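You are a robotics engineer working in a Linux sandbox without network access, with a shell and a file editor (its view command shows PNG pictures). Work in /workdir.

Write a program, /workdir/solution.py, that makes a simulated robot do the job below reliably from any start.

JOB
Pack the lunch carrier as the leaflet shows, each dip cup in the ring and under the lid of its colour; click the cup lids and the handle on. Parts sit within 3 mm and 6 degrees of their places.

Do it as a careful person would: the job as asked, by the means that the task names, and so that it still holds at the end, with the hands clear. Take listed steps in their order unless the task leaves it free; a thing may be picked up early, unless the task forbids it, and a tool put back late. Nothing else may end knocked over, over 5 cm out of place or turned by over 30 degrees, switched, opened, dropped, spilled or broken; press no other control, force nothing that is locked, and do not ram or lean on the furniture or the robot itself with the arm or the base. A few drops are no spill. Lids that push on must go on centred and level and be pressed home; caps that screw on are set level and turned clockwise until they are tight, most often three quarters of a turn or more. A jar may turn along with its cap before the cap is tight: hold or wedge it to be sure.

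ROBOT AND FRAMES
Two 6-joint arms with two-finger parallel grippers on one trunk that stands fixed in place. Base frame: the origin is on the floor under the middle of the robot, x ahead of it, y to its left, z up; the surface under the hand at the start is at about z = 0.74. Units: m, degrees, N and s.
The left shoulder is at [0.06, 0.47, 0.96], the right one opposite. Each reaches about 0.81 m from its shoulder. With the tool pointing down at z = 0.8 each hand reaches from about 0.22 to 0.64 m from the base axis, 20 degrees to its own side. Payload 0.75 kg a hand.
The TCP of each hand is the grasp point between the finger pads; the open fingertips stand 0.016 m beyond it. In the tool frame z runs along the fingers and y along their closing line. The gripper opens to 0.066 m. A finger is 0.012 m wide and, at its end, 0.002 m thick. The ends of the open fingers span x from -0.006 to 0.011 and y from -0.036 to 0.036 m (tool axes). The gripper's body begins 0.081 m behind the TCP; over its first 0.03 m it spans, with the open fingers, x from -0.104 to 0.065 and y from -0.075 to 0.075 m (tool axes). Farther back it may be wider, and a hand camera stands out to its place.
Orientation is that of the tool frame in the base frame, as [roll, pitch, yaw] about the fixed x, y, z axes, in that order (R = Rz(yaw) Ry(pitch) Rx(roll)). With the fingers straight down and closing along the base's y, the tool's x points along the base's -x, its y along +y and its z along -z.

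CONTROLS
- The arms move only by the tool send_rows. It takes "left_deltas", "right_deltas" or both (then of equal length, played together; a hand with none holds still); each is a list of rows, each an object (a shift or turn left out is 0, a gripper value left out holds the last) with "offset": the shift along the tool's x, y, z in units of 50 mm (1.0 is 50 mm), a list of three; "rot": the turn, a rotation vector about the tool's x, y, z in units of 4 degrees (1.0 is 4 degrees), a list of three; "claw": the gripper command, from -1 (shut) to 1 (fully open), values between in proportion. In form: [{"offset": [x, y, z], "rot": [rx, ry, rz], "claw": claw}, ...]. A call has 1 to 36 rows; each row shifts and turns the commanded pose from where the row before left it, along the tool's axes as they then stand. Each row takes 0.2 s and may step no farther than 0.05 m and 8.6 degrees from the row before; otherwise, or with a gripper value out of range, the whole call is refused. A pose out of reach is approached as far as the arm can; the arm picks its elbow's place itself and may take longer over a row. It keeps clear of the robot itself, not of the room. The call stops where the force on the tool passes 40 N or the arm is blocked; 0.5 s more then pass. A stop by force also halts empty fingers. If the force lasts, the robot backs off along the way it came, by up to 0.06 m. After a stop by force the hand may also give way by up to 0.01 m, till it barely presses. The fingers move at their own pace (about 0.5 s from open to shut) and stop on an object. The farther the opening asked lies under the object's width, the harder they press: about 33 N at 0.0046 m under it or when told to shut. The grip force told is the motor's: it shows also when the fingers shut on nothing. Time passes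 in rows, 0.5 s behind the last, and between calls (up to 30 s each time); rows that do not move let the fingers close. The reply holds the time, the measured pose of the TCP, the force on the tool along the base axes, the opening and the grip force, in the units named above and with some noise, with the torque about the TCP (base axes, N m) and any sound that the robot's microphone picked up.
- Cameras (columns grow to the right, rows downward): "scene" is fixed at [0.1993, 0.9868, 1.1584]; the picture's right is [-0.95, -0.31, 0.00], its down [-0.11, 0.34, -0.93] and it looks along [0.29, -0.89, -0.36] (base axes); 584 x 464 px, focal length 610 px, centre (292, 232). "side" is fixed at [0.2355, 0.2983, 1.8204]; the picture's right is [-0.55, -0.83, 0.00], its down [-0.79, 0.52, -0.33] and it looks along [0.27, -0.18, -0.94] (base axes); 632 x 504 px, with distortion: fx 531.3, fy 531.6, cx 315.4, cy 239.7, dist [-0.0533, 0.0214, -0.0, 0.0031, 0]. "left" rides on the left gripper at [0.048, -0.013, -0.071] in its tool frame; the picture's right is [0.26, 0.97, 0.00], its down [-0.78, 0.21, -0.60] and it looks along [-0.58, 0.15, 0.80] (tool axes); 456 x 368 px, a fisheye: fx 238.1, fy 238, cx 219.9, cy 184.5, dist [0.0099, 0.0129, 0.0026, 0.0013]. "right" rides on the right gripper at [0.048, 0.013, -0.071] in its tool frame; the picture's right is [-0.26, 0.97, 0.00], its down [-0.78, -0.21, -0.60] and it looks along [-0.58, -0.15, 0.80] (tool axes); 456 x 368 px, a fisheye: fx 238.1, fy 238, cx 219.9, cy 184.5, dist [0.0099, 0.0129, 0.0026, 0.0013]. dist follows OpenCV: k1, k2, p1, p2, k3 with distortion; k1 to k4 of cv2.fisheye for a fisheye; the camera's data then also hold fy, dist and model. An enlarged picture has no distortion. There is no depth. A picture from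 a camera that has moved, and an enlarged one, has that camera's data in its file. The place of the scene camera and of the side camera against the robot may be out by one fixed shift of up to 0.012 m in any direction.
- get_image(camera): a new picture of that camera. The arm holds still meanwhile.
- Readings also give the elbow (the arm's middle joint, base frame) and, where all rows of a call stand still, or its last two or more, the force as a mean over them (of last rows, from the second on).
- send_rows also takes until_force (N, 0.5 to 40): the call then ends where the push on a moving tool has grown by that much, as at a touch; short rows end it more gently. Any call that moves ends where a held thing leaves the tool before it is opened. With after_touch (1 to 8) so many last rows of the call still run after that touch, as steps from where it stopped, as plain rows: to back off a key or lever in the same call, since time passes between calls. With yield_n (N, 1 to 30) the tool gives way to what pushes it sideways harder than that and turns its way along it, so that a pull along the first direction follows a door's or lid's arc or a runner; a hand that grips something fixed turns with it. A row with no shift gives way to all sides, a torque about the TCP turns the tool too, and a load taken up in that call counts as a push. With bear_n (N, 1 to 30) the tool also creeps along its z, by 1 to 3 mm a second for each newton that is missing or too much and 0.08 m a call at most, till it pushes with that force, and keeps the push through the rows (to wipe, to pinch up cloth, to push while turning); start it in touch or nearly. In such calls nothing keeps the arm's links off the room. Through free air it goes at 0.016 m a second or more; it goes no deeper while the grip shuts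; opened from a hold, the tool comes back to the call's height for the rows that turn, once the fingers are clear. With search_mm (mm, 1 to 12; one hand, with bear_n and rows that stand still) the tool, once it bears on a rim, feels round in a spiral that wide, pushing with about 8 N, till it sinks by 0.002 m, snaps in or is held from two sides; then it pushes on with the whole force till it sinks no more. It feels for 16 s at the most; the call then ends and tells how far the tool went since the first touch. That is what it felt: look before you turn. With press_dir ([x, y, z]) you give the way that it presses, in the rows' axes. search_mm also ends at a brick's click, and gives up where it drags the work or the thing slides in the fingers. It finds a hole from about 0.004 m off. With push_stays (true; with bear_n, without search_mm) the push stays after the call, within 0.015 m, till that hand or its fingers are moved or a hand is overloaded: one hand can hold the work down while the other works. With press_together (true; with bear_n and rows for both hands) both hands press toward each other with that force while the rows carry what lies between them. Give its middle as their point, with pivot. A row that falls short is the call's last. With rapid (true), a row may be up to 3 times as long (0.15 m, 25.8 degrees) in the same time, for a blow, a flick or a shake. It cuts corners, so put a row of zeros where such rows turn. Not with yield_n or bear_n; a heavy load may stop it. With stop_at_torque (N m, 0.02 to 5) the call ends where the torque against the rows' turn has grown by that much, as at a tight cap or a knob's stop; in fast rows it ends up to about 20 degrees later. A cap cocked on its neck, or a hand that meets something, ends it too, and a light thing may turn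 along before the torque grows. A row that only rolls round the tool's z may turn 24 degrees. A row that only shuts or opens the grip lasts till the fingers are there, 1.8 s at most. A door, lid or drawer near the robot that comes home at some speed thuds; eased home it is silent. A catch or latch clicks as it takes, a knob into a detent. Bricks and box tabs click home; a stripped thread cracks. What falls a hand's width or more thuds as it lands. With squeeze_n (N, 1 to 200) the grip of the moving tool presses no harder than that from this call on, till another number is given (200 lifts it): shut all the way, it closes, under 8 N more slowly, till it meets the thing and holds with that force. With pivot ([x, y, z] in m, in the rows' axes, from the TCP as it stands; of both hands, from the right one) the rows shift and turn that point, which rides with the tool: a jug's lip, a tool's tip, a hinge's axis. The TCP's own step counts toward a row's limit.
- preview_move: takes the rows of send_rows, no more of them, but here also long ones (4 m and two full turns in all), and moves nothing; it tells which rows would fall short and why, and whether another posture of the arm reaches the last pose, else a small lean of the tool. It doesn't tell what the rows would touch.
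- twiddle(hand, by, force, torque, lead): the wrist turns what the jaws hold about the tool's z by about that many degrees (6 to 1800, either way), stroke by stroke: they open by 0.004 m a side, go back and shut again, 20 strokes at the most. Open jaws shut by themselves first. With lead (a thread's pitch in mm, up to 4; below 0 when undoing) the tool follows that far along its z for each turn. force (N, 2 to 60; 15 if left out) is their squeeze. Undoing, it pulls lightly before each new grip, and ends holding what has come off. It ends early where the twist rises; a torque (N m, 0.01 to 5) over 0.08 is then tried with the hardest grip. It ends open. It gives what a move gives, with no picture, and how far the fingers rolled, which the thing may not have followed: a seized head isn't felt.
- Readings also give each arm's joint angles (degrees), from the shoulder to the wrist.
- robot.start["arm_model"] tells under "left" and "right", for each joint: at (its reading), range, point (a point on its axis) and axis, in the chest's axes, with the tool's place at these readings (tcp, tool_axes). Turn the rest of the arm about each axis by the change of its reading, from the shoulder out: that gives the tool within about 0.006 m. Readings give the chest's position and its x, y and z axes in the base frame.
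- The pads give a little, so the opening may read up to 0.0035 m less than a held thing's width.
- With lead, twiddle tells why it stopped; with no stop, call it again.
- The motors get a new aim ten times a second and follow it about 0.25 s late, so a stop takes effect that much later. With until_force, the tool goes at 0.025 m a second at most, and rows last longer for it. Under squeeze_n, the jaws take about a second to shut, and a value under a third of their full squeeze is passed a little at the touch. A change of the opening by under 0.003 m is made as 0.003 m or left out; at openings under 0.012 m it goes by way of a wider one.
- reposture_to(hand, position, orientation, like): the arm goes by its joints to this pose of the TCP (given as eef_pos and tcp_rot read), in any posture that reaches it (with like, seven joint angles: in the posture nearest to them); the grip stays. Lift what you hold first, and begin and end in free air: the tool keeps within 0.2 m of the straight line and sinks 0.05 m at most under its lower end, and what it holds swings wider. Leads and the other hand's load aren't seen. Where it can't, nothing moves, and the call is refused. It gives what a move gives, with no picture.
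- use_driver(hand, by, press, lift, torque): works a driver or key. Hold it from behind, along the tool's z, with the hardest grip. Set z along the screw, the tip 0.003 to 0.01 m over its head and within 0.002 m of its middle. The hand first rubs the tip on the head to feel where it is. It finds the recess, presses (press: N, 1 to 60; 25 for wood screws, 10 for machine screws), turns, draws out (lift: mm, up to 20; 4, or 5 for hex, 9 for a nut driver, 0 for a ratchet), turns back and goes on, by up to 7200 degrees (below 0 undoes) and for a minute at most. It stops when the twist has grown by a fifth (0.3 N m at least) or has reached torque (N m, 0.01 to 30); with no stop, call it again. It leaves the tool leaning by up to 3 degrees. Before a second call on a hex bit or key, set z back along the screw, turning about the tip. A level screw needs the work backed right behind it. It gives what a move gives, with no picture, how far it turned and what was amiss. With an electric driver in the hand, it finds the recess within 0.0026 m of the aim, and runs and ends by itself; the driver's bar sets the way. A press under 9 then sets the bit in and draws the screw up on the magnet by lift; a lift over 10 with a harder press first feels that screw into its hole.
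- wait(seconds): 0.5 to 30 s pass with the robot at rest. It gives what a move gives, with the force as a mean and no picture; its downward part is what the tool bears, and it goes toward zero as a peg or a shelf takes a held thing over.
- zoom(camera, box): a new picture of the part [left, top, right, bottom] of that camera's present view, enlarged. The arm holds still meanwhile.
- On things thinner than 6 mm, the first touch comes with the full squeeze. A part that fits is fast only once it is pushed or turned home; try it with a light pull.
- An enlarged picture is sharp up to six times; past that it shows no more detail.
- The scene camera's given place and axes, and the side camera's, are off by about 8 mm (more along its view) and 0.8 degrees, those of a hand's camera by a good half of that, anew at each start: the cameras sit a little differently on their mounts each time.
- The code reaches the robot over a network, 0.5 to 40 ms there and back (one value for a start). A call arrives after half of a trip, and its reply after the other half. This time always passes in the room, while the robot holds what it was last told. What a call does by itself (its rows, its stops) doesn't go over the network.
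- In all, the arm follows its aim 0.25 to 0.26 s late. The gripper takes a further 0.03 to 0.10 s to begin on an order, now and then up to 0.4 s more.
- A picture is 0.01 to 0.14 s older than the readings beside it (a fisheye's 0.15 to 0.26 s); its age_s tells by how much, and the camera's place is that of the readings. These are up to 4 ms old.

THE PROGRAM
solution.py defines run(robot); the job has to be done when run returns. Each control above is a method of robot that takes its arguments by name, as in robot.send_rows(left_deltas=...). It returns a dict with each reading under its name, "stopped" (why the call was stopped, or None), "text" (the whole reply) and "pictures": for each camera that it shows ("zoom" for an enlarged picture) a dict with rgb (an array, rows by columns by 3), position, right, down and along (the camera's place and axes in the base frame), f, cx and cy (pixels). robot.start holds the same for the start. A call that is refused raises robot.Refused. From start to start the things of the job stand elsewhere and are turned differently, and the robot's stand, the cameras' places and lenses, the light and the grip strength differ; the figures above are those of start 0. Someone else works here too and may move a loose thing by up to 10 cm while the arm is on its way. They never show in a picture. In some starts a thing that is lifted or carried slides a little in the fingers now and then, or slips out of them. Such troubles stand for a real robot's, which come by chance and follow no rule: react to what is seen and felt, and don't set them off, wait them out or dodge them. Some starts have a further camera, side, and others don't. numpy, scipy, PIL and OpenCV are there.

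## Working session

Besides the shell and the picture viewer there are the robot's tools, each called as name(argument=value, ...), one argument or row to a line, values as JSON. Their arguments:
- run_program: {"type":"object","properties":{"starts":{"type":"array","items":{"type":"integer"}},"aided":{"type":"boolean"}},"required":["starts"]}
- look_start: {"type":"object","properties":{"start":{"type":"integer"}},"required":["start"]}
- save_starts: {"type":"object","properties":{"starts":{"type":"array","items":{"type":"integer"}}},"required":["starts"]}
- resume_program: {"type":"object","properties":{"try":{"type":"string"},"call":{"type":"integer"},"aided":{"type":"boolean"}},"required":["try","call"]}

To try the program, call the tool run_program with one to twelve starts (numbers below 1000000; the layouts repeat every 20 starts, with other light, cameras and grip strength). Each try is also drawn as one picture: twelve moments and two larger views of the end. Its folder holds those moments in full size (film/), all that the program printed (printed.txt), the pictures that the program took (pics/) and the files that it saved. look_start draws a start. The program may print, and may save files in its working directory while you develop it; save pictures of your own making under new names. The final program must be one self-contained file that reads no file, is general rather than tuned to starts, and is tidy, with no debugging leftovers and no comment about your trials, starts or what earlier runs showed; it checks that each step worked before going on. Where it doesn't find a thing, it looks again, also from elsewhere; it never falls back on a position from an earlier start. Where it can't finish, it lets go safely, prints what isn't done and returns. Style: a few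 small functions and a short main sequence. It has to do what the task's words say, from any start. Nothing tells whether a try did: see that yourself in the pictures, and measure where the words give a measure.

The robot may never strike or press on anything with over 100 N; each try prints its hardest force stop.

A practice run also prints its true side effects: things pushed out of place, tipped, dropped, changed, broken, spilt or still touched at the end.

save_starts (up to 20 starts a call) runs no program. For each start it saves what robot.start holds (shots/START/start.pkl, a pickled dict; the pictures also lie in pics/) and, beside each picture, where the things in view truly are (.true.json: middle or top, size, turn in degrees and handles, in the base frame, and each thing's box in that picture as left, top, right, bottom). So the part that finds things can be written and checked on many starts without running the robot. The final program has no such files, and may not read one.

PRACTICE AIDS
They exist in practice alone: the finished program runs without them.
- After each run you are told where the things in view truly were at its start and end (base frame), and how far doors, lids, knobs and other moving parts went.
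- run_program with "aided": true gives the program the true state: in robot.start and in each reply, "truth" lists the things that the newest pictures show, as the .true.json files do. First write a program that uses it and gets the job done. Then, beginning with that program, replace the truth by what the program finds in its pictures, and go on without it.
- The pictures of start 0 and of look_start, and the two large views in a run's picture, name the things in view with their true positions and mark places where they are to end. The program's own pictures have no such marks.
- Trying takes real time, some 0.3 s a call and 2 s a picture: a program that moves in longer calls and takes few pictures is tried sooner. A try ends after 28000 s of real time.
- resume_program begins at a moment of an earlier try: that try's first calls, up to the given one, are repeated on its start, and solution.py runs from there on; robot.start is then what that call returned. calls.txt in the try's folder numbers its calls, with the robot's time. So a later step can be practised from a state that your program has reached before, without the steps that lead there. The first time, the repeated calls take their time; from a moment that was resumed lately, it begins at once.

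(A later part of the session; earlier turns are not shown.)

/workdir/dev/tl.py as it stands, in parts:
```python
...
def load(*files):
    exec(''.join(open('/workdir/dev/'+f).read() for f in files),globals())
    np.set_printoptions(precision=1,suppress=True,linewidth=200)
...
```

```bash
cd /workdir/runs/010_start0; ls | head -100; wc log.txt; cut -c1-220 log.txt | head -330
```

```text
calls.txt
f0001.jpg
f0002.jpg
f0003.jpg
f0004.jpg
f0005.jpg
f0006.jpg
f0007.jpg
f0008.jpg
f0009.jpg
f0010.jpg
f0011.jpg
f0012.jpg
f0013.jpg
f0014.jpg
f0015.jpg
f0016.jpg
f0017.jpg
f0018.jpg
f0019.jpg
f0020.jpg
f0021.jpg
f0022.jpg
f0023.jpg
f0024.jpg
f0025.jpg
f0026.jpg
f0027.jpg
f0028.jpg
f0029.jpg
f0030.jpg
f0031.jpg
f0032.jpg
f0033.jpg
f0034.jpg
f0035.jpg
f0036.jpg
f0037.jpg
f0038.jpg
f0039.jpg
f0040.jpg
f0041.jpg
f0042.jpg
f0043.jpg
f0044.jpg
f0045.jpg
f0046.jpg
f0047.jpg
f0048.jpg
f0049.jpg
f0050.jpg
f0051.jpg
f0052.jpg
f0053.jpg
f0054.jpg
f0055.jpg
f0056.jpg
f0057.jpg
f0058.jpg
f0059.jpg
f0060.jpg
f0061.jpg
f0062.jpg
f0063.jpg
f0064.jpg
f0065.jpg
f0066.jpg
f0067.jpg
f0068.jpg
f0069.jpg
f0070.jpg
f0071.jpg
film
film.png
fits.pkl
log.txt
pics
printed.txt
solution.py
state0.pkl
state1.pkl
state2.pkl
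state3.pkl
state4.pkl
state5.pkl
  213  5942 29595 log.txt
[0 0s] STEP 0 survey [] cpu 1
[1 3s]  move r park to [ 300. -380. 1050.] miss [-2.4 -1.4  4.4] 0.8deg q [ 1. 88. 20.] F [9.1 4.1 3.7] gap 66.0
[2 4s]  move l find to [ 340.  260. 1050.] miss [ 0.3 -0.5  2.7] 0.8deg q [ -0.  87. -37.] F [10.  -8.6  5.8] gap 66.0
[3 4s]   fit#1 find_fingers<scan  q 0.82 [ 0.8 -3.2 -3.7] yaw 0.2 lean [ 0.1 -0. ] moved [-0.7 -0.3  2. ] sd [0.1 0.1 0.3] 
[5 4s]   fit#2 examine<scan left tray q 0.73 [523.3 431.2 735.4] yaw -1.5 lean [-0.  -1.9] moved [ 2.5  3.  -4.2] sd [0.6 0.5 1.2] | true [530. 430. 746.] yaw -90.0 tilt 0 foot [0.74, 0.753]
[6 4s]   fit#3 examine<scan frame q 0.80 [490.8 150.8 739. ] yaw 66.4 lean [-0.2  0.1] moved [ 0.2 -0.6 -1.3] sd [0.2 0.2 0.4] | true [491. 145. 824.] yaw -113.0 tilt 0 foot [0.74, 0.908]
[7 4s]   fit#4 examine<scan blue tin q 0.69 [431.8 -58.4 743.9] yaw 90.2 lean [-0.1 -0.1] moved [ 0.2 -1.  -0.9] sd [0.2 0.5 0.4] | true [450. 480. 769.] yaw -90.0 tilt 0 foot [0.744, 0.794]
[8 4s]   fit#5 examine<scan red tin q 0.76 [431.9 -58.5 743.8] yaw 90.2 lean [-0.1 -0.1] moved [ 0.1 -1.4 -1.8] sd [0.2 0.4 0.4] | true [610. 480. 769.] yaw -90.0 tilt 0 foot [0.744, 0.794]
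[9 4s]   fit#6 examine<scan red cap q 0.75 [454.3 359.2 740.3] yaw -0.0 lean [-0.7  0.6] moved [ 1.7  1.2 -3.7] sd [0.7 0.5 1.5] | true [453. 353. 749.] yaw 71.0 tilt 0 foot [0.744, 0.755]
[10 4s]   fit#7 examine<scan red cup q 0.84 [632.5 302.1 741.4] yaw -0.0 lean [-0.4  0.1] moved [ 1.6  0.6 -2.3] sd [1.1 0.2 1.1] | true [631. 297. 757.] yaw 140.0 tilt 0 foot [0.744, 0.771]
[11 4s]   fit#8 examine<scan yellow cup q 0.86 [385.2 341.7 745.1] yaw 0.0 lean [-0.3  0. ] moved [0.  0.  0.9] sd [0.3 0.3 1.7] | true [386. 337. 757.] yaw 89.0 tilt 0 foot [0.744, 0.771]
[12 4s]   fit#9 examine<scan green cup q 0.85 [558.8 362.4 742.2] yaw -0.0 lean [-0.5  0.8] moved [ 1.1  0.6 -1.4] sd [0.8 0.4 1.3] | true [558. 357. 757.] yaw 140.0 tilt 0 foot [0.744, 0.771]
[13 14s]  move l find to [ 460.  300. 1050.] miss [-1.2  1.7 -0.5] 0.7deg q [ -1.  95. -21.] F [-14.1   5.   -8. ] gap 66.0
[15 14s]   fit#10 examine<scan blue tin q 0.72 [448.7 482.5 744.7] yaw 90.0 lean [ 0.1 -0.2] moved [ 0.2 -0.2  1.4] sd [0.1 0.2 0.3] | true [450. 480. 769.] yaw -90.0 tilt 0 foot [0.744, 0.794]
[16 14s]   fit#11 examine<scan red tin q 0.71 [432.2 -58.5 744.6] yaw 90.3 lean [-0.3 -0.1] moved [0.1 1.1 1. ] sd [0.1 0.6 0.5] | true [610. 480. 769.] yaw -90.0 tilt 0 foot [0.744, 0.794]
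[17 21s]  move l find to [ 560.  360. 1050.] miss [-0.2 -1.2 -2.6] 0.4deg q [ -1. 109. -11.] F [-24.2   4.8 -11.7] gap 66.0
[19 21s]   fit#12 examine<scan red tin q 0.72 [609.  482.5 744.3] yaw 90.0 lean [ 0.  -0.4] moved [-0.2 -0.1 -0.5] sd [0.2 0.2 0.3] | true [610. 480. 769.] yaw -90.0 tilt 0 foot [0.744, 0.794]
[20 25s]  move l park to [ 300.  380. 1050.] miss [-0.3  1.3  2.9] 0.7deg q [ -1.  89. -18.] F [10.7 -2.   3.3] gap 66.0
[21 28s]  move r find to [ 340. -100. 1050.] miss [-0.9 -0.3  0.9] 0.5deg q [-0. 96. 53.] F [-10.9 -14.6  -9.3] gap 66.0
[22 28s]   fit#13 find_fingers<scan  q 0.83 [-3.2 -7.2  2.5] yaw 0.2 lean [0.1 0. ] moved [ 0.4 -1.1  1.3] sd [0.1 0.1 0.3] 
[24 28s]   fit#14 examine<scan right tray q 0.75 [ 528.8 -129.1  742.4] yaw -1.0 lean [-1.8  1. ] moved [-1.2 -2.3  0.8] sd [0.3 0.4 0.7] | true [ 530. -140.  748.] yaw -90.0 tilt 0 foot [0.74, 0.756]
[25 28s]   fit#15 examine<scan lid q 0.72 [588.9 -85.6 746. ] yaw -0.0 lean [0.2 0.1] moved [-0.1 -0.3  0.4] sd [0.4 0.1 0.5] | true [595. -90. 759.] yaw 1.0 tilt 0 foot [0.744, 0.775]
[26 28s]   fit#16 examine<scan handle q 0.65 [ 467.5 -233.7  748.6] yaw -0.7 lean [ 0.5 -1.6] moved [-2.1  1.2  3.9] sd [0.3 0.3 0.5] | true [ 475. -240.  775.] yaw 0.0 tilt 0 foot [0.744, 0.805]
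[27 28s]   fit#17 examine<scan yellow tin q 0.72 [427.6 -59.5 744.5] yaw 90.2 lean [-0.2 -0.6] moved [-0.5  0.2  0.3] sd [0.2 0.2 0.3] | true [433. -64. 769.] yaw 90.0 tilt 0 foot [0.744, 0.794]
[28 28s]   fit#18 examine<scan yellow cap q 0.77 [ 599.5 -321.2  737.4] yaw 0.0 lean [ 0.1 -0.2] moved [ 4.7 -4.1 -6.3] sd [1.4 1.1 1.7] | true [ 600. -322.  745.] yaw 6.0 tilt 0 foot [0.74, 0.751]
[29 28s]   fit#19 examine<scan green cap q 0.74 [ 675.6 -235.9  740.1] yaw -0.0 lean [-0.3  0.5] moved [ 5.  -2.2 -5.3] sd [1.8 0.7 1.7] | true [ 673. -237.  749.] yaw -16.0 tilt 0 foot [0.744, 0.755]
[29 28s] STEP 1 place_frame () cpu 21
[29 28s] plan frame 0.1s left start [490.4 149.8 739.2] yaw 66.4 lean [-0. -0.] grasp [ 74.3  -2.9 144. ] axis [0.0, 0.0, -1.0] goal [400. 110. 740.] yaw 180.0 lean [0. 0.] clear 112 119
[30 36s]  move r park to [ 300. -380. 1050.] miss [-1.7  1.7  2. ] 1.0deg q [ 1. 86. 20.] F [8.1 2.2 3.1] gap 66.0
[31 36s]  grip l (0.066,) gap 66.0 force 0.1
[32 39s]  move l pick_up to [ 473.6  172.6 1020. ] miss [ 0.2 -3.2  0. ] 0.1deg q [ -1. 102.  19.] F [-18.7  12.9  -9.5] gap 66.0
[33 40s]  move l pick_up to [473.6 172.6 991.8] miss [ 0.7 -1.7 -6.9] 0.8deg q [-1. 95. 20.] F [ 20.6 -14.2   4.7] gap 66.0
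[34 40s]   fit#20 examine<pick_up frame q 0.79 [494.  148.2 741. ] yaw 66.5 lean [0.2 0.6] moved [-0.  -1.   1.2] sd [0.2 0.2 0.5] | true [491. 145. 824.] yaw -113.0 tilt 0 foot [0.74, 0.908]
[35 42s]  move l pick_up to [524.4 215.8 934.8] miss [ 0.7  1.2 -0.8] 0.2deg q [-1. 88. 27.] F [ 5.1 -4.3  5.9] gap 66.0
[36 43s]  grip l (0.022,) gap 22.0 force 0.1
[37 43s]   fit#21 pick_up<shift_to frame q 0.72 [491.3 148.8 741. ] yaw 66.6 lean [-0.1 -0.2] moved [-0.7  0.   0.1] sd [0.1 0.2 0.5] | true [491. 145. 824.] yaw -113.0 tilt 0 foot [0.74, 0.908]
[38 44s]  move l pick_up to [524.1 215.4 930. ] miss [-1.   0.   2.1] 0.3deg q [-1. 88. 26.] F [-11.4   6.6  -6.3] gap 22.0
[39 45s]  move l pick_up to [524.1 215.4 930. ] miss [1.5 0.4 0.2] 0.5deg q [-0. 87. 26.] F [-8.8  4.7 -0.1] gap 22.0
[40 46s]  move l pick_up to [524.1 215.4 930. ] miss [-1.7 -0.3 -0.3] 0.4deg q [-1. 88. 26.] F [14.6 -8.9  2.7] gap 22.0
[41 47s]  move l pick_up to [524.1 215.4 930. ] miss [ 1.9 -1.   1. ] 0.6deg q [-0. 87. 26.] F [-4.7  2.5 -1.5] gap 22.0
[42 48s]  move l pick_up to [524.1 215.4 930. ] miss [ 1.  -0.2  0.7] 0.3deg q [-1. 87. 26.] F [ 7.5 -5.   2.2] gap 22.0
[43 50s]  move l pick_up to [524.  215.5 885. ] miss [-1.3  0.6 -0.9] 0.2deg q [-1. 80. 26.] F [ 4.4 -1.3  5.4] gap 22.0
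[44 51s]  move l pick_up to [524.  215.5 885. ] miss [-0.8  0.5 -1.6] 0.3deg q [-1. 80. 26.] F [-15.    8.7  -2. ] gap 22.0
[45 52s]  grip l (0,) gap 5.6 force 33.0
[46 53s]  move l pick_up to [524.3 215.6 924.1] miss [  0.    0.7 -11.9] 1.4deg q [-0. 87. 26.] F [ 3.7 -0.9 -9.4] gap 5.6
[47 55s]  move l set_down to [ 514.7  221.6 1020. ] miss [ 1.8  0.  -9.5] 1.2deg q [ -0. 107.  27.] F [-16.7   8.  -13.2] gap 5.6
[48 60s]  move l set_down to [ 325.5  113.2 1020. ] miss [-2.4  1.2 -6.6] 1.1deg q [  -1.   90. -112.] F [ 10.1 -13.4   0.2] gap 5.6
[49 62s]  move l set_down to [325.5 113.2 913.1] miss [-1.3 -0.3  2.5] 0.3deg q [  -1.   71. -111.] F [ 1.  -2.3  1.9] gap 5.6
[50 64s]  move l set_down to [325.5 113.2 881.1] miss [-3.5 -6.3 10.6] 1.4deg q [  -2.   66. -111.] F [-1.8 -5.8 10.9] gap 5.6
[51 66s]  grip l (0.014599999999999998,) gap 14.6 force 0.1
[52 67s]  move l let_go to [321.3 108.  941.6] miss [ 2.   0.2 -0.9] 0.6deg q [  -1.   74. -111.] F [-1.6  1.7 -6.7] gap 14.6
[52 67s] STEP 2 thread_tin ('blue tin',) cpu 22
[52 67s] plan blue tin 0.2s left start [449.4 483.  744.9] yaw 90.0 lean [ 0. -0.] grasp [-18.4  60.4  49. ] axis [0.0, 0.0, -1.0] goal [400. 110. 746.] yaw -0.0 lean [0. 0.] clear 27 8
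[53 70s]  grip l (0.066,) gap 65.7 force 0.0
[54 71s]  move l pick_up to [ 323.8  108.4 1020. ] miss [0.3 0.  1.6] 0.3deg q [  -1.   88. -111.] F [-1.8  1.8 -7.7] gap 65.7
[55 74s]  move l pick_up to [ 455.3  466.8 1020. ] miss [-0.9  2.3 -1.2] 0.8deg q [  -2.   86. -107.] F [-13.7  -0.5  -6.1] gap 65.7
[56 76s]  move l pick_up to [455.3 466.8 924.1] miss [-1.7  0.5 -0.4] 0.9deg q [  -2.   69. -108.] F [3.4 1.7 4.7] gap 65.7
[57 76s]   fit#22 examine<pick_up blue tin q 0.77 [448.7 480.1 743.6] yaw 89.8 lean [-0.6 -0.1] moved [ 0.1  0.6 -0.6] sd [0.3 0.2 0.2] | true [450. 480. 769.] yaw -90.0 tilt 0 foot [0.744, 0.794]
[58 78s]  move l pick_up to [388.7 460.3 842.5] miss [ 3.  -1.3 -0.1] 0.5deg q [  -1.   49. -110.] F [3.3 1.7 5.1] gap 65.7
[59 79s]  grip l (0.019,) gap 18.6 force 0.2
[60 79s]   fit#23 pick_up<fetch blue tin q 0.71 [448.2 479.5 743.7] yaw 90.2 lean [-0.4 -0.1] moved [-0.9  0.9  0.2] sd [0.2 0.1 0.3] | true [450. 480. 769.] yaw -90.0 tilt 0 foot [0.744, 0.794]
[61 80s]  move l pick_up to [388.  460.4 822.7] miss [ 0.1 -0.8  0.5] 0.4deg q [  -0.   45. -110.] F [3.7 0.8 4.4] gap 18.6
[62 81s]  move l pick_up to [388.  460.6 792.7] miss [-0.6 -1.4  0.2] 0.2deg q [   0.   40. -111.] F [ 0.3 -0.6  4.9] gap 18.6
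[63 82s]  move l pick_up to [388.  460.6 792.7] miss [-0.8 -1.2 -0.2] 0.6deg q [   0.   40. -111.] F [ 7.3 -0.7 -0.8] gap 18.6
[64 83s]  grip l (0,) gap 2.2 force 33.4
[65 85s]  move l pick_up to [386.7 460.6 832.3] miss [-1.3 -0.6 -2. ] 0.4deg q [  -0.   48. -110.] F [ -1.1   0.  -12.6] gap 2.2
[66 87s]  move l fetch to [ 385.4  460.  1020. ] miss [-1.7  0.7 -2.1] 0.4deg q [  -0.   84. -110.] F [ -0.4   0.2 -10.1] gap 2.2
[67 92s]  move l fetch to [ 381.6  171.6 1020. ] miss [ 0.6  3.5 -1.2] 1.2deg q [  0.  90. -61.] F [-11.7  10.6  -9.7] gap 2.2
[68 93s]  move l fetch to [381.6 171.6 973.2] miss [0.7 1.3 0.3] 0.8deg q [  0.  82. -61.] F [ 2.  -2.2  2.2] gap 2.2
[69 94s]  grip r (0.066,) gap 66.0 force 0.1
[70 98s]  move r watch to [ 361.8  -41.4 1020. ] miss [ 0.1  0.3 -2.5] 0.7deg q [  0.  98. -34.] F [-13.  -18.9  -8.6] gap 66.0
[71 99s]  move r watch to [361.8 -41.3 984.9] miss [ 0.1  2.2 -7.1] 0.5deg q [  0.  90. -34.] F [13.  19.1  4.8] gap 66.0
[72 99s]   fit#24 track<watch blue tin q 0.68 [394.8 116.  921.5] yaw -3.0 lean [-2.6 -0.9] moved [-0.4  4.2  0.3] sd [0.1 0.3 0.1] | true [399. 110. 945.] yaw 178.0 tilt 2 foot [0.916, 0.974]
[73 99s]   fit#25 see_stack<watch frame q 0.79 [385.9  95.8 742.2] yaw -179.0 lean [-0.6 -0.3] moved [ 0.6 -3.7 11.6] sd [0.1 0.2 0.3] | true [390.  90. 824.] yaw 1.0 tilt 0 foot [0.74, 0.908]
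[74 99s]   fit#26 track<watch blue tin q 0.67 [395.1 115.4 920.2] yaw -2.9 lean [-2.  -0.7] moved [-0.1  0.3 -0. ] sd [0.1 0.3 0.1] | true [399. 110. 945.] yaw 178.0 tilt 2 foot [0.916, 0.974]
[75 101s]  move l steer to [369.4 151.8 966.7] miss [0.8 0.9 1. ] 0.8deg q [ -0.  79. -69.] F [ 3.3 -2.1 -0.5] gap 2.2
[76 101s]   fit#27 track<steer blue tin q 0.66 [388.9  94.7 919.4] yaw 1.7 lean [-0.1  0.3] moved [-0.3 -1.7  1.1] sd [0.1 0.2 0.1] | true [392.  90. 944.] yaw -178.0 tilt 0 foot [0.918, 0.969]
[77 102s]  move l steer to [369.  151.9 963.9] miss [-0.  -0.1 -2.4] 0.2deg q [ -1.  78. -68.] F [ 1.4 -1.8  2.3] gap 2.2
[78 102s]   fit#28 track<steer blue tin q 0.66 [386.8  93.5 913.1] yaw 1.0 lean [-0.1  0. ] moved [ 0.2  0.1 -0.1] sd [0.1 0.2 0.1] | true [390.  89. 937.] yaw -179.0 tilt 0 foot [0.912, 0.963]
[79 103s]  move l steer to [369.  151.9 963.9] miss [ 1.3  1.2 -1.4] 0.2deg q [ -1.  79. -68.] F [ -1.3   0.1 -11.6] gap 2.2
[80 103s]   fit#29 track<steer blue tin q 0.67 [387.7  95.1 913.2] yaw 1.2 lean [-0.2 -0.1] moved [-0.   0.4 -0.3] sd [0.1 0.2 0.1] | true [391.  90. 938.] yaw -178.0 tilt 0 foot [0.913, 0.964]
[81 104s]  move l steer to [369.5 151.8 964.7] miss [ 1.2  0.5 -1.2] 0.3deg q [ -1.  79. -68.] F [  0.9   0.8 -10. ] gap 2.2
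[82 104s]   fit#30 track<steer blue tin q 0.67 [389.1  94.1 914.7] yaw 1.2 lean [-0.1  0.2] moved [-0.3 -0.   0.1] sd [0.1 0.2 0.1] | true [392.  89. 940.] yaw -178.0 tilt 0 foot [0.914, 0.965]
[83 106s]  move l steer to [368.7 151.9 932.4] miss [-0.9 -0.7  0.3] 0.3deg q [ -1.  73. -68.] F [ 2.7 -1.4  3.2] gap 2.2
[84 106s]   fit#31 track<steer blue tin q 0.69 [386.4  92.4 884.4] yaw 1.0 lean [-0.1  0.2] moved [ 0.3 -0.5  0.4] sd [0.1 0.2 0.1] | true [389.  88. 909.] yaw -179.0 tilt 0 foot [0.884, 0.934]
[85 107s]  move l steer to [368.3 152.4 932. ] miss [-0.9 -1.2  0.1] 0.2deg q [ -1.  73. -68.] F [ 1.1 -2.4 -4. ] gap 2.2
[86 107s]   fit#32 track<steer blue tin q 0.69 [385.7  92.6 883.5] yaw 1.0 lean [-0.1 -0. ] moved [-0.   0.2 -0.2] sd [0.1 0.2 0.1] | true [389.  88. 908.] yaw -178.0 tilt 0 foot [0.883, 0.934]
[87 108s]  move l steer to [368.4 152.2 932.2] miss [-0.1  0.9 -0.1] 0.3deg q [ -1.  73. -68.] F [ 6.4 -6.5 -4.9] gap 2.2
[88 108s]   fit#33 track<steer blue tin q 0.68 [386.2  94.7 883.6] yaw 1.0 lean [-0.4 -0. ] moved [-0.6 -0.   0.3] sd [0.1 0.2 0.1] | true [389.  90. 908.] yaw -178.0 tilt 0 foot [0.882, 0.934]
[89 110s]  move l steer to [368.9 152.3 931.8] miss [ 0.3 -0.8  0.6] 0.2deg q [ -1.  73. -68.] F [ 2.6 -4.  -2.5] gap 2.2
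[90 110s]   fit#34 track<steer blue tin q 0.70 [387.3  92.6 884.4] yaw 1.0 lean [0.2 0.1] moved [ 0.2 -0.1 -0.1] sd [0.1 0.2 0.1] | true [391.  88. 909.] yaw -178.0 tilt 0 foot [0.884, 0.934]
[91 111s]  move l steer to [368.8 152.3 911.9] miss [1.8 0.5 0.4] 0.5deg q [ -1.  70. -68.] F [ 1.5 -1.1  3. ] gap 2.2
[92 111s]   fit#35 track<steer blue tin q 0.69 [388.   93.8 864.1] yaw 0.6 lean [-0.1  0. ] moved [-0.3 -0.5  0.4] sd [0.1 0.2 0.1] | true [391.  90. 888.] yaw -179.0 tilt 0 foot [0.863, 0.914]
[93 113s]  move l steer to [368.9 152.5 876.8] miss [0.4 0.2 0.1] 0.4deg q [ -1.  64. -68.] F [ 3.5 -1.8  2.9] gap 2.2
[94 113s]   fit#36 track<steer blue tin q 0.71 [387.8  93.7 829.1] yaw 1.4 lean [0.1 0.2] moved [ 0.2 -0.1  0.2] sd [0.1 0.2 0.2] | true [391.  90. 853.] yaw -178.0 tilt 0 foot [0.828, 0.878]
[95 114s]  move l steer to [368.9 152.7 841.6] miss [0.9 0.4 0.9] 0.3deg q [ -0.  59. -68.] F [ 2.3 -2.8  2.3] gap 2.2
[96 114s]   fit#37 track<steer blue tin q 0.70 [387.6  93.9 794.7] yaw 1.4 lean [-0.2  0. ] moved [-0.3 -0.3  0.3] sd [0.1 0.2 0.2] | true [391.  90. 818.] yaw -179.0 tilt 0 foot [0.793, 0.844]
[97 116s]  move l steer to [369.4 153.  806.3] miss [ 0.1  0.5 -0. ] 0.2deg q [ -0.  54. -68.] F [ 3.  -2.6  1.6] gap 2.2
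[98 116s]   fit#38 track<steer blue tin q 0.70 [387.   93.8 758.5] yaw 1.1 lean [0.1 0.2] moved [ 0.  -0.3 -0.2] sd [0.1 0.2 0.2] | true [390.  90. 782.] yaw -179.0 tilt 0 foot [0.757, 0.808]
[99 118s]  move l steer to [369.5 153.2 799. ] miss [-0.5  0.5 -0.3] 0.2deg q [ -0.  53. -68.] F [-7.8  5.7  1. ] gap 2.2
[100 118s]   fit#39 track<steer blue tin q 0.70 [386.5  94.4 750.7] yaw 1.2 lean [-0.1 -0. ] moved [0.2 0.3 0.1] sd [0.1 0.3 0.2] | true [390.  91. 774.] yaw -179.0 tilt 0 foot [0.749, 0.8]
< truncated lines 188-191 >
...ck<steer blue tin q 0.70 [388.1  92.4 747.5] yaw 0.9 lean [ 0.4 -0. ] moved [-0.4 -0.  -0.5] sd [0.1 0.2 0.2] | true [391.  89. 772.] yaw -179.0 tilt 0 foot [0.747, 0.797]
[105 122s]  grip l (0.0112,) gap 11.2 force 0.0
[106 124s]  move l let_go to [369.3 152.6 845.6] miss [ 2.5 -2.7  1.7] 0.7deg q [  0.  59. -68.] F [-1.7  2.  -6.8] gap 11.2
[107 125s]  move r park to [ 359.8  -42.1 1020. ] miss [ 0.1 -1.2 -0.5] 0.2deg q [  0.  98. -34.] F [-13.  -19.7  -8.8] gap 66.0
[108 129s]  move r park to [ 300. -380. 1050.] miss [-2.8 -0.1  2.6] 0.8deg q [ 2. 86. 21.] F [8.9 4.1 3.2] gap 66.0
[108 129s] STEP 3 thread_tin ('red tin',) cpu 26
[108 129s] plan red tin 0.2s left start [610.3 482.5 744.5] yaw 90.0 lean [ 0. -0.] grasp [-18.4  60.4  49. ] axis [0.0, 0.0, -1.0] goal [400. 110. 796.] yaw -0.0 lean [0. 0.] clear 45 8
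[109 131s]  grip l (0.066,) gap 66.0 force 0.0
[110 133s]  move l pick_up to [ 373.1  148.5 1020. ] miss [-0.3 -0.5  2.2] 0.2deg q [ -0.  88. -68.] F [-2.   1.5 -7.5] gap 66.0
[111 137s]  move l pick_up to [ 584.2  466.6 1020. ] miss [ 1.  -2.8 -7.3] 1.6deg q [  -2.  105. -109.] F [-16.    0.   -4.9] gap 66.0
[112 139s]  move l pick_up to [616.2 466.4 923.7] miss [ 3.5 -1.  -1.3] 1.1deg q [  -1.   92. -108.] F [-0.9  0.5  3.1] gap 66.0
[113 139s]   fit#42 examine<pick_up red tin q 0.75 [609.7 478.9 743.6] yaw 90.0 lean [-0.   0.3] moved [ 0.2 -0.1 -0.1] sd [0.2 0.2 0.2] | true [610. 480. 769.] yaw -90.0 tilt 0 foot [0.744, 0.794]
[114 141s]  move l pick_up to [548.8 460.6 842.6] miss [-2.1 -1.9 -2.9] 0.2deg q [  -1.   65. -109.] F [18.1  0.5 -2.8] gap 66.0
[115 142s]  grip l (0.019,) gap 18.6 force 0.0
[116 142s]   fit#43 pick_up<fetch red tin q 0.73 [608.7 479.3 743.5] yaw 90.0 lean [-0.1 -0.3] moved [-0.5  0.4 -0.1] sd [0.2 0.1 0.3] | true [610. 480. 769.] yaw -90.0 tilt 0 foot [0.744, 0.794]
[117 143s]  move l pick_up to [548.7 460.8 822.8] miss [-1.5 -2.4 -3.3] 0.3deg q [  -1.   64. -109.] F [-10.3   0.3   2.3] gap 18.6
[118 144s]  move l pick_up to [548.7 460.8 822.8] miss [-1.1 -0.1 -2.8] 0.3deg q [  -0.   64. -109.] F [-2.6  0.6 -7.4] gap 18.6
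[119 145s]  move l pick_up to [548.7 460.8 822.8] miss [-0.8 -1.  -0.7] 0.5deg q [  -1.   64. -110.] F [-2.7  0.4 -6.7] gap 18.6
[120 146s]  move l pick_up to [548.7 460.8 822.8] miss [0.6 0.4 1.3] 0.3deg q [  -0.   64. -109.] F [-11.9  -0.9   2.1] gap 18.6
[121 147s]  move l pick_up to [548.7 460.8 822.8] miss [-0.9 -1.7  0.3] 0.6deg q [  -1.   64. -109.] F [12.5  0.9 -3.9] gap 18.6
[122 148s]  move l pick_up to [548.5 460.9 792.8] miss [0.4 0.3 1.1] 0.1deg q [  -0.   60. -109.] F [ 4.1 -0.5  4.7] gap 18.6
[123 149s]  grip l (0,) gap 2.2 force 32.9
[124 151s]  move l pick_up to [549.  461.6 833.5] miss [-3.  -0.1 -8.8] 1.1deg q [  -0.   65. -110.] F [ -0.7  -1.2 -11.1] gap 2.2
[125 153s]  move l fetch to [ 546.   461.5 1020. ] miss [ 1.1  1.2 -4.1] 0.7deg q [  -0.   98. -110.] F [-19.8  -1.2 -11.4] gap 2.2
[126 158s]  move l fetch to [ 382.4  169.9 1020. ] miss [0.6 1.8 0.1] 0.5deg q [ -0.  89. -61.] F [-12.1  10.8  -9.7] gap 2.2
[127 159s]  move l fetch to [382.4 169.9 974.3] miss [1.4 1.  1.2] 0.7deg q [ -0.  81. -62.] F [ 1.9 -1.5  1.3] gap 2.2
[128 160s]  grip r (0.066,) gap 66.0 force 0.0
[129 164s]  move r watch to [ 361.8  -41.4 1020. ] miss [-0.6  2.5 -1.3] 0.5deg q [  1.  97. -34.] F [-12.9 -19.5  -9.3] gap 66.0
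[130 165s]  move r watch to [361.8 -41.3 984.9] miss [-1.6  2.2 -8. ] 0.9deg q [  1.  90. -34.] F [13.7 19.3  4.3] gap 66.0
[131 165s]   fit#44 track<watch red tin q 0.69 [397.1 112.2 922.9] yaw -1.9 lean [-1.   0.2] moved [0.6 1.1 0.3] sd [0.1 0.3 0.1] | true [400. 107. 948.] yaw 178.0 tilt 1 foot [0.921, 0.974]
[132 165s]   fit#45 see_stack<watch frame q 0.69 [387.9  92.7 741.4] yaw -179.1 lean [0.5 0.5] moved [-2.9 -7.6  9.3] sd [0.1 0.2 0.2] | true [390.  90. 824.] yaw 1.0 tilt 0 foot [0.74, 0.908]
[133 165s]   fit#46 track<watch red tin q 0.68 [396.9 112.5 923.5] yaw -1.9 lean [-1.3 -0.1] moved [ 0.7 -0.3  0.2] sd [0.1 0.3 0.1] | true [400. 107. 947.] yaw 178.0 tilt 1 foot [0.921, 0.974]
[134 167s]  move l steer to [370.7 152.9 967.2] miss [-0.6  0.8  0.5] 0.2deg q [ -1.  79. -67.] F [ 3.2 -1.8  1.6] gap 2.2
[135 167s]   fit#47 track<steer red tin q 0.68 [387.1  94.8 919.4] yaw 1.0 lean [-0.   0.2] moved [-0.5 -1.1  0.9] sd [0.1 0.2 0.1] | true [390.  90. 943.] yaw -179.0 tilt 0 foot [0.917, 0.968]
[136 168s]  move l steer to [370.1 153.  964.8] miss [-0.1 -0.3  0.1] 0.3deg q [ -1.  78. -67.] F [ 2.4 -1.4  2.1] gap 2.2
[137 168s]   fit#48 track<steer red tin q 0.69 [386.9  93.9 916.5] yaw 1.0 lean [-0.   0.2] moved [-0.1  0.2 -0.2] sd [0.1 0.2 0.1] | true [390.  89. 940.] yaw -179.0 tilt 0 foot [0.915, 0.966]
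[138 170s]  move l steer to [370.1 152.8 933. ] miss [ 0.4 -0.3  0.3] 0.2deg q [ -1.  73. -67.] F [ 2.3 -1.6  0.8] gap 2.2
[139 170s]   fit#49 track<steer red tin q 0.68 [387.1  93.7 884.9] yaw 0.7 lean [-0.2  0.3] moved [-0.3 -0.  -0. ] sd [0.1 0.2 0.1] | true [390.  89. 909.] yaw -179.0 tilt 0 foot [0.883, 0.935]
[140 172s]  move l steer to [370.3 152.9 912.8] miss [-0.4 -0.5  0.6] 0.1deg q [ -1.  70. -67.] F [ 2.6 -1.2  2.2] gap 2.2
[141 172s]   fit#50 track<steer red tin q 0.68 [386.   93.3 865. ] yaw 1.0 lean [ 0.1 -0.2] moved [-0.2 -0.2 -0.1] sd [0.1 0.2 0.1] | true [390.  89. 889.] yaw -178.0 tilt 1 foot [0.863, 0.915]
[142 173s]  move l steer to [370.5 153.  877.9] miss [ 1.   1.1 -0.2] 0.9deg q [ -0.  64. -67.] F [ 2.  -2.1  0.7] gap 2.2
[143 173s]   fit#51 track<steer red tin q 0.65 [387.4  95.1 829.2] yaw 0.6 lean [-0.4  0.4] moved [-0.3 -0.3  0.4] sd [0.1 0.2 0.2] | true [391.  90. 853.] yaw -179.0 tilt 0 foot [0.827, 0.879]
[144 175s]  move l steer to [370.9 153.2 850.1] miss [-1.4  0.3  0.1] 0.3deg q [ -1.  60. -67.] F [ 1.3 -0.8  1.1] gap 2.2
[145 175s]   fit#52 track<steer red tin q 0.64 [385.3  94.1 802.5] yaw 1.0 lean [-0.1 -0.1] moved [ 0.  -0.3  0.7] sd [0.1 0.2 0.2] | true [389.  90. 825.] yaw -179.0 tilt 0 foot [0.8, 0.85]
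[146 176s]  move l steer to [371.1 153.4 842.5] miss [0.7 0.2 0.4] 0.6deg q [ -1.  59. -67.] F [ 0.6 -2.3  1.2] gap 2.2
[147 176s]   fit#53 track<steer red tin q 0.65 [387.4  94.1 794.7] yaw 0.4 lean [0.1 0.2] moved [-0.3  0.6 -0.3] sd [0.1 0.2 0.2] | true [391.  90. 818.] yaw -179.0 tilt 0 foot [0.793, 0.844]
[148 177s]  move l steer to [370.8 153.3 838.2] miss [1.1 0.2 3.4] 0.5deg q [ -0.  58. -67.] F [ 3.4 -2.3 14.2] gap 2.2
[149 177s]   fit#54 track<steer red tin q 0.66 [387.4  94.2 793. ] yaw 0.3 lean [-0.  -0.1] moved [ 0.1  0.4 -0.1] sd [0.1 0.2 0.2] | true [391.  90. 817.] yaw -179.0 tilt 0 foot [0.792, 0.842]
[150 179s]  grip l (0.0112,) gap 11.2 force 0.1
[151 181s]  move l let_go to [370.9 154.  891.8] miss [ 1.4 -1.   4. ] 0.9deg q [ -1.  66. -67.] F [-0.8  1.5 -7.5] gap 11.2
[152 182s]  move r park to [ 358.4  -41.7 1020. ] miss [ 0.3 -0.   1.3] 0.5deg q [  1.  98. -34.] F [-12.4 -18.9  -9. ] gap 66.0
[153 186s]  move r park to [ 300. -380. 1050.] miss [-1. -1.  2.] 0.6deg q [ 1. 86. 21.] F [10.   4.6  4.1] gap 66.0
[153 186s] STEP 4 thread_tin ('yellow tin',) cpu 29
[153 186s] plan yellow tin 0.2s left start [429.7 -60.1 745. ] yaw 90.2 lean [-0. -0.] grasp [ 0.  63.  49.4] axis [-0.21, 0.0, -0.98] goal [400. 110. 846.] yaw 180.0 lean [0. 0.] clear 12 28
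[154 188s]  grip l (0.066,) gap 66.0 force 0.0
[155 190s]  move l pick_up to [ 372.9  151.5 1020. ] miss [-0.2  0.4  1. ] 0.3deg q [ -1.  87. -67.] F [-1.9  1.5 -8.5] gap 66.0
[156 195s]  move l pick_up to [ 398.7   25.4 1020. ] miss [ 0.3 -1.5 -3. ] 0.7deg q [-9. 96. 40.] F [-17.3  19.7  -9.5] gap 66.0
[157 197s]  move l pick_up to [426.8  -8.  917.2] miss [ 4.   0.6 -1.5] 0.7deg q [-8. 88. 42.] F [-17.1  19.3  -3.2] gap 66.0
[158 197s]   fit#55 examine<pick_up yellow tin q 0.73 [436.5 -60.2 744.2] yaw 90.2 lean [0.  0.2] moved [ 0.4 -0.9 -0.6] sd [0.2 0.2 0.2] | true [433. -64. 769.] yaw 90.0 tilt 0 foot [0.744, 0.794]
[159 198s]  move l pick_up to [373.  -49.9 842.5] miss [ 3.2 -3.8  2.2] 0.9deg q [-7. 73. 36.] F [ 2.9 -3.2  5.2] gap 66.0
[160 199s]  grip l (0.019,) gap 19.2 force 0.1
[161 199s]   fit#56 pick_up<fetch yellow tin q 0.71 [435.5 -58.8 743.8] yaw 90.1 lean [-0.  -0.1] moved [-0.5  1.3 -0.4] sd [0.1 0.1 0.2] | true [433. -64. 769.] yaw 90.0 tilt 0 foot [0.744, 0.794]
[162 200s]  move l pick_up to [372.6 -52.7 822.6] miss [ 0.2 -1.4 -0.4] 0.3deg q [-8. 72. 36.] F [-9.8 15.   2.3] gap 19.2
[163 202s]  move l pick_up to [372.6 -52.7 822.6] miss [ 1.4 -2.6 -2.4] 0.5deg q [-8. 71. 36.] F [ 12.9 -21.5  -1. ] gap 19.2
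[164 202s]  move l pick_up to [372.6 -52.7 822.6] miss [-1.   1.3 -6. ] 0.7deg q [-8. 71. 37.] F [  9.5 -16.2  -5.7] gap 19.2
[165 203s]  move l pick_up to [372.6 -52.7 822.6] miss [ 0.9 -2.   1.4] 0.4deg q [-8. 71. 36.] F [-2.9  4.9 -6.6] gap 19.2
[166 204s]  move l pick_up to [372.6 -52.7 822.6] miss [ 0.5 -1.9  3.2] 0.6deg q [-8. 71. 36.] F [ 10.2 -17.1  -3.6] gap 19.2
[167 206s]  move l pick_up to [372.6 -59.  793.2] miss [ 1.8 -0.3  6. ] 0.8deg q [-8. 69. 36.] F [-12.9  20.    3.1] gap 19.2
[168 207s]  move l pick_up to [372.6 -59.  793.2] miss [0.4 0.1 4.2] 0.2deg q [-8. 70. 36.] F [-13.5  20.9   0.7] gap 19.2
[169 208s]  grip l (0,) gap 2.8 force 32.8
[170 210s]  move l pick_up to [372.6 -59.3 837.1] miss [-1.2  2.6 -8.9] 1.2deg q [-7. 75. 36.] F [-2.5  2.5 -9.2] gap 2.8
[171 212s]  move l fetch to [ 342.1  -10.8 1020. ] miss [ 0.5 -0.7 -1.8] 0.3deg q [-7. 95. 33.] F [ 6.2 -8.4 -3.6] gap 2.8
[172 216s]  move l fetch to [ 400.3   47.  1020. ] miss [-2.3 -0.7 -0.6] 0.5deg q [  9.  94. -52.] F [-9.8 13.5 -6.2] gap 2.8
[173 217s]  move l fetch to [400.3  47.  977.8] miss [-1.2  3.1 -2. ] 0.3deg q [  9.  85. -53.] F [ 12.5 -18.4   1.9] gap 2.8
[174 218s]  grip r (0.066,) gap 66.0 force 0.1
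[175 224s]  move r watch to [ 410.5 -134.6 1020. ] miss [1.1 0.8 0.1] 0.4deg q [ 20.  77. -71.] F [-13.1  -9.9  -5.4] gap 66.0
[176 225s]  move r watch to [ 410.5 -134.6  950.6] miss [-0.2 -0.2 -0.7] 0.4deg q [ 21.  66. -76.] F [2.9 2.  5.9] gap 66.0
[177 225s]   fit#57 track<watch yellow tin q 0.62 [397.5 110.3 925.6] yaw -179.0 lean [1. 1.] moved [ 1.8 -3.4  0. ] sd [0.1 0.6 0.1] | true [397. 107. 949.] yaw -178.0 tilt 2 foot [0.921, 0.978]
[178 225s]   fit#58 see_stack<watch frame q 0.67 [388.5  94.1 737.8] yaw -179.3 lean [-0.  -0.3] moved [-0.3 -9.9  4.8] sd [0.2 0.4 0.2] | true [390.  90. 824.] yaw 1.0 tilt 0 foot [0.74, 0.908]
[179 225s]   fit#59 track<watch yellow tin q 0.62 [397.5 110.  926.1] yaw -178.9 lean [1.  1.2] moved [-0.1 -0.3  0.5] sd [0.1 0.5 0.1] | true [397. 107. 949.] yaw -178.0 tilt 2 foot [0.921, 0.978]
[180 227s]  move l steer to [391.7  33.2 960.9] miss [-1.5  1.5 -3.7] 0.3deg q [  9.  86. -54.] F [-12.5  19.   -8. ] gap 2.8
[181 227s]   fit#60 track<steer yellow tin q 0.67 [387.3  94.9 906.1] yaw -179.8 lean [-0.2 -0.3] moved [0.4 0.3 0.3] sd [0.1 0.4 0.1] | true [387.  92. 930.] yaw -179.0 tilt 0 foot [0.904, 0.955]
[182 228s]  move l steer to [392.6  34.  963.6] miss [-0.5  1.  -4.9] 1.0deg q [  9.  88. -54.] F [-10.5  15.7  -5.3] gap 2.8
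[183 228s]   fit#61 track<steer yellow tin q 0.66 [388.4  95.4 908.2] yaw -179.0 lean [-0.7 -0.6] moved [ 0.7 -0.2  0.2] sd [0.1 0.4 0.1] | true [389.  92. 932.] yaw -178.0 tilt 1 foot [0.905, 0.958]
[184 229s]  move l steer to [392.3  34.2 963.5] miss [-0.5  1.7 -2.4] 0.5deg q [  9.  87. -54.] F [ 15.4 -21.4   2.4] gap 2.8
[185 229s]   fit#62 track<steer yellow tin q 0.66 [388.8  96.4 909.4] yaw -179.6 lean [-0.7 -0.2] moved [ 0.   0.6 -0.1] sd [0.1 0.4 0.1] | true [389.  93. 934.] yaw -179.0 tilt 0 foot [0.908, 0.959]
[186 230s]  move l steer to [392.6  34.2 964.7] miss [-1.5 -0.1 -2. ] 0.3deg q [  9.  87. -54.] F [-6.1 10.7 -8.3] gap 2.8
[187 230s]   fit#63 track<steer yellow tin q 0.66 [388.   94.  911.6] yaw -179.4 lean [ 0.1 -0.2] moved [-0.  -0.2  0.4] sd [0.1 0.4 0.1] | true [388.  91. 935.] yaw -179.0 tilt 0 foot [0.91, 0.96]
[188 232s]  move l steer to [392.5  34.  931.3] miss [-1.3  0.7  0.5] 0.6deg q [  9.  82. -55.] F [ 3.  -3.3  3.5] gap 2.8
[189 232s]   fit#64 track<steer yellow tin q 0.67 [388.   95.7 881.3] yaw -179.4 lean [-0.4 -0.2] moved [ 0.   0.5 -0. ] sd [0.1 0.4 0.1] | true [388.  92. 904.] yaw -179.0 tilt 0 foot [0.879, 0.93]
[190 233s]  move l steer to [392.5  33.4 931.3] miss [-0.7  0.7 -0.8] 0.3deg q [  9.  82. -55.] F [-8.5 12.4 -2.8] gap 2.8
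[191 233s]   fit#65 track<steer yellow tin q 0.67 [388.2  94.8 879.6] yaw -179.0 lean [-0.2 -0.2] moved [-0.2 -0.1 -0.2] sd [0.1 0.4 0.1] | true [388.  91. 903.] yaw -178.0 tilt 0 foot [0.878, 0.928]
[192 234s]  move l steer to [392.6  33.5 931.5] miss [ 1.2 -1.9  2.4] 0.5deg q [  9.  81. -55.] F [-3.   3.9 -8.3] gap 2.8
[193 234s]   fit#66 track<steer yellow tin q 0.66 [390.7  92.  882. ] yaw -179.4 lean [0.3 0.3] moved [ 0.4  0.3 -0.1] sd [0.1 0.4 0.1] | true [391.  88. 906.] yaw -179.0 tilt 1 foot [0.88, 0.932]
[194 236s]  move l steer to [392.8  33.3 931.9] miss [-0.4  0.3 -1.4] 0.2deg q [  9.  81. -55.] F [ 10.1 -13.8  -2.1] gap 2.8
[195 236s]   fit#67 track<steer yellow tin q 0.67 [389.4  94.2 879.3] yaw -179.4 lean [-0.1  0. ] moved [-0.3 -0.4  0. ] sd [0.1 0.4 0.1] | true [389.  91. 903.] yaw -179.0 tilt 0 foot [0.878, 0.928]
[196 237s]  move l steer to [392.6  33.5 911.6] miss [-0.  -0.   0.7] 0.3deg q [  9.  78. -56.] F [ 3.8 -3.9  3.9] gap 2.8
[197 237s]   fit#68 track<steer yellow tin q 0.64 [389.5  94.2 861.3] yaw -179.5 lean [-0.1  0.1] moved [0.2 0.2 0.2] sd [0.1 0.4 0.1] | true [390.  91. 884.] yaw -179.0 tilt 0 foot [0.859, 0.91]
[198 238s]  move l steer to [392.9  33.4 898.8] miss [-0.4  0.4  0.7] 0.3deg q [  9.  76. -56.] F [ 3.4 -4.6  2.8] gap 2.8
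[199 238s]   fit#69 track<steer yellow tin q 0.63 [389.4  93.9 848.5] yaw -179.5 lean [-0.2  0.2] moved [ 0.6 -0.5  0.2] sd [0.1 0.4 0.1] | true [389.  91. 872.] yaw -179.0 tilt 0 foot [0.846, 0.897]
[200 240s]  move l steer to [393.   34.1 891.9] miss [-0.6 -0.1  0.6] 0.2deg q [  9.  75. -57.] F [ 2.5 -6.   3.4] gap 2.8
[201 240s]   fit#70 track<steer yellow tin q 0.65 [389.5  94.2 841.5] yaw -179.4 lean [0.1 0.1] moved [-0.1  0.4  0.2] sd [0.1 0.4 0.1] | true [390.  91. 864.] yaw -179.0 tilt 0 foot [0.839, 0.89]
[202 241s]  move l steer to [392.6  33.7 886.5] miss [ 0.4 -0.1  3.1] 0.3deg q [  9.  74. -57.] F [-6.7  7.8  4.1] gap 2.8
[203 241s]   fit#71 track<steer yellow tin q 0.65 [389.5  94.3 838.8] yaw -179.2 lean [-0.2 -0.1] moved [ 0.1  0.3 -0.1] sd [0.1 0.4 0.1] | true [390.  91. 862.] yaw -179.0 tilt 0 foot [0.837, 0.887]
[204 243s]  grip l (0.0118,) gap 11.8 force 0.0
[205 244s]  move l let_go to [383.6  32.9 938.6] miss [ 0.1  0.8 -0. ] 0.3deg q [  9.  81. -56.] F [-0.6  3.3 -6.8] gap 11.8
[206 246s]  move r park to [ 408.7 -134.9 1020. ] miss [ 1.3  0.2 -4.4] 0.9deg q [ 19.  78. -70.] F [-1.5 -1.3 -6.4] gap 66.0
[207 251s]  move r park to [ 300. -380. 1050.] miss [-2.1  1.2  1.6] 0.9deg q [ 1. 86. 21.] F [9.4 4.7 3.2] gap 66.0
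[207 251s] END
```

View /workdir/runs/010_start0/film.png

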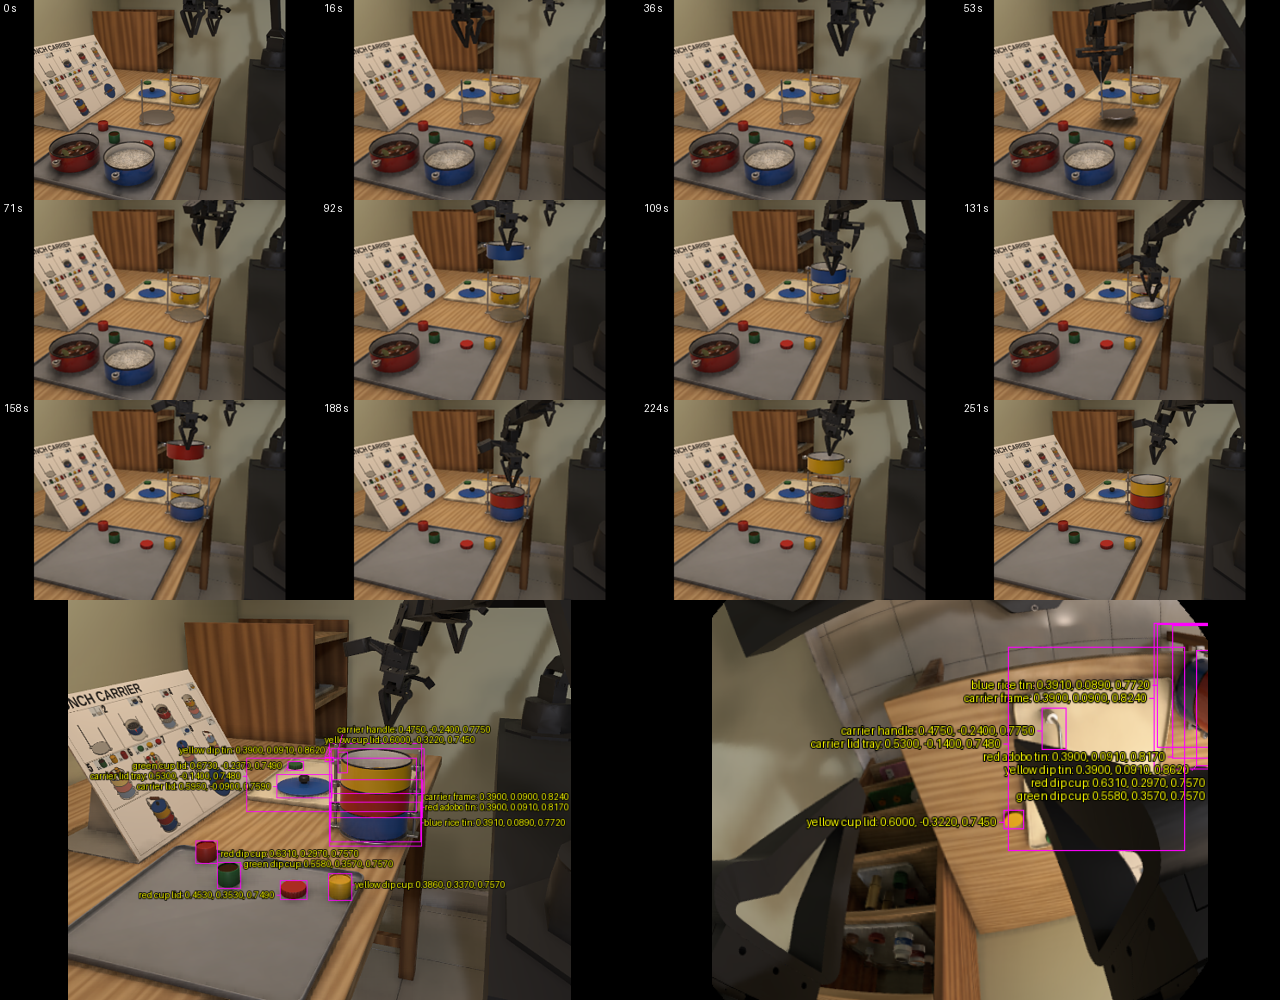

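```bash
cd /workdir; ls start0/pics runs; cat runs/010_start0/printed.txt | head -60; python - <<'E'
import json
j=json.load(open('/workdir/shots/0/pics/000_side.true.json'))
for t in (j if isinstance(j,list) else j.get('things',j.get('truth'))): print(json.dumps(t))
E
```

```text
runs:
002_start0
004_start0
005_start0
005_start1
005_start7
006_start3
007_start1
007_start12
007_start13
007_start14
007_start18
007_start19
007_start2
007_start4
007_start6
007_start9
008_start0
009_start13
009_start14
009_start18
009_start2
010_start0

start0/pics:
000_left.json
000_left.png
000_right.json
000_right.png
000_scene.json
000_scene.png
000_side.json
000_side.png
{"name": "carrier frame", "centre": [0.491, 0.145, 0.824], "size": [0.17, 0.132, 0.168], "yaw": -113.0, "tilt": 0, "foot_top_z": [0.74, 0.908], "box": [271, 245, 358, 305]}
{"name": "blue rice tin", "centre": [0.45, 0.48, 0.769], "size": [0.171, 0.128, 0.05], "yaw": -90.0, "tilt": 0, "foot_top_z": [0.744, 0.794], "box": [139, 345, 220, 416]}
{"name": "red adobo tin", "centre": [0.61, 0.48, 0.769], "size": [0.171, 0.128, 0.05], "yaw": -90.0, "tilt": 0, "foot_top_z": [0.744, 0.794], "box": [103, 278, 181, 345]}
{"name": "yellow dip tin", "centre": [0.433, -0.064, 0.769], "size": [0.171, 0.128, 0.05], "yaw": 90.0, "tilt": 0, "foot_top_z": [0.744, 0.794], "box": [380, 210, 449, 275]}
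{"name": "red dip cup", "centre": [0.631, 0.297, 0.757], "size": [0.034, 0.034, 0.027], "yaw": 140.0, "tilt": 0, "foot_top_z": [0.744, 0.771], "box": [209, 249, 227, 268]}
{"name": "yellow dip cup", "centre": [0.386, 0.337, 0.757], "size": [0.034, 0.034, 0.027], "yaw": 89.0, "tilt": 0, "foot_top_z": [0.744, 0.771], "box": [253, 360, 272, 378]}
{"name": "green dip cup", "centre": [0.558, 0.357, 0.757], "size": [0.034, 0.034, 0.027], "yaw": 140.0, "tilt": 0, "foot_top_z": [0.744, 0.771], "box": [201, 293, 220, 312]}
{"name": "carrier lid", "centre": [0.595, -0.09, 0.759], "size": [0.128, 0.128, 0.031], "yaw": 1.0, "tilt": 0, "foot_top_z": [0.744, 0.775], "box": [350, 157, 408, 209]}
{"name": "red cup lid", "centre": [0.453, 0.353, 0.749], "size": [0.04, 0.04, 0.011], "yaw": 71.0, "tilt": 0, "foot_top_z": [0.744, 0.755], "box": [228, 335, 248, 355]}
{"name": "yellow cup lid", "centre": [0.6, -0.322, 0.745], "size": [0.04, 0.04, 0.011], "yaw": 6.0, "tilt": 0, "foot_top_z": [0.74, 0.751], "box": [451, 124, 468, 141]}
{"name": "green cup lid", "centre": [0.673, -0.237, 0.749], "size": [0.04, 0.04, 0.011], "yaw": -16.0, "tilt": 0, "foot_top_z": [0.744, 0.755], "box": [403, 117, 420, 134]}
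{"name": "carrier handle", "centre": [0.475, -0.24, 0.775], "size": [0.17, 0.019, 0.062], "yaw": 0.0, "tilt": 0, "foot_top_z": [0.744, 0.805], "box": [440, 156, 491, 207]}
{"name": "carrier lid tray", "centre": [0.53, -0.14, 0.748], "size": [0.31, 0.34, 0.016], "yaw": -90.0, "tilt": 0, "foot_top_z": [0.74, 0.756], "box": [316, 108, 510, 292]}
{"name": "rice and adobo tray", "centre": [0.53, 0.43, 0.746], "size": [0.31, 0.34, 0.013], "yaw": -90.0, "tilt": 0, "foot_top_z": [0.74, 0.753], "box": [86, 232, 293, 450]}
```

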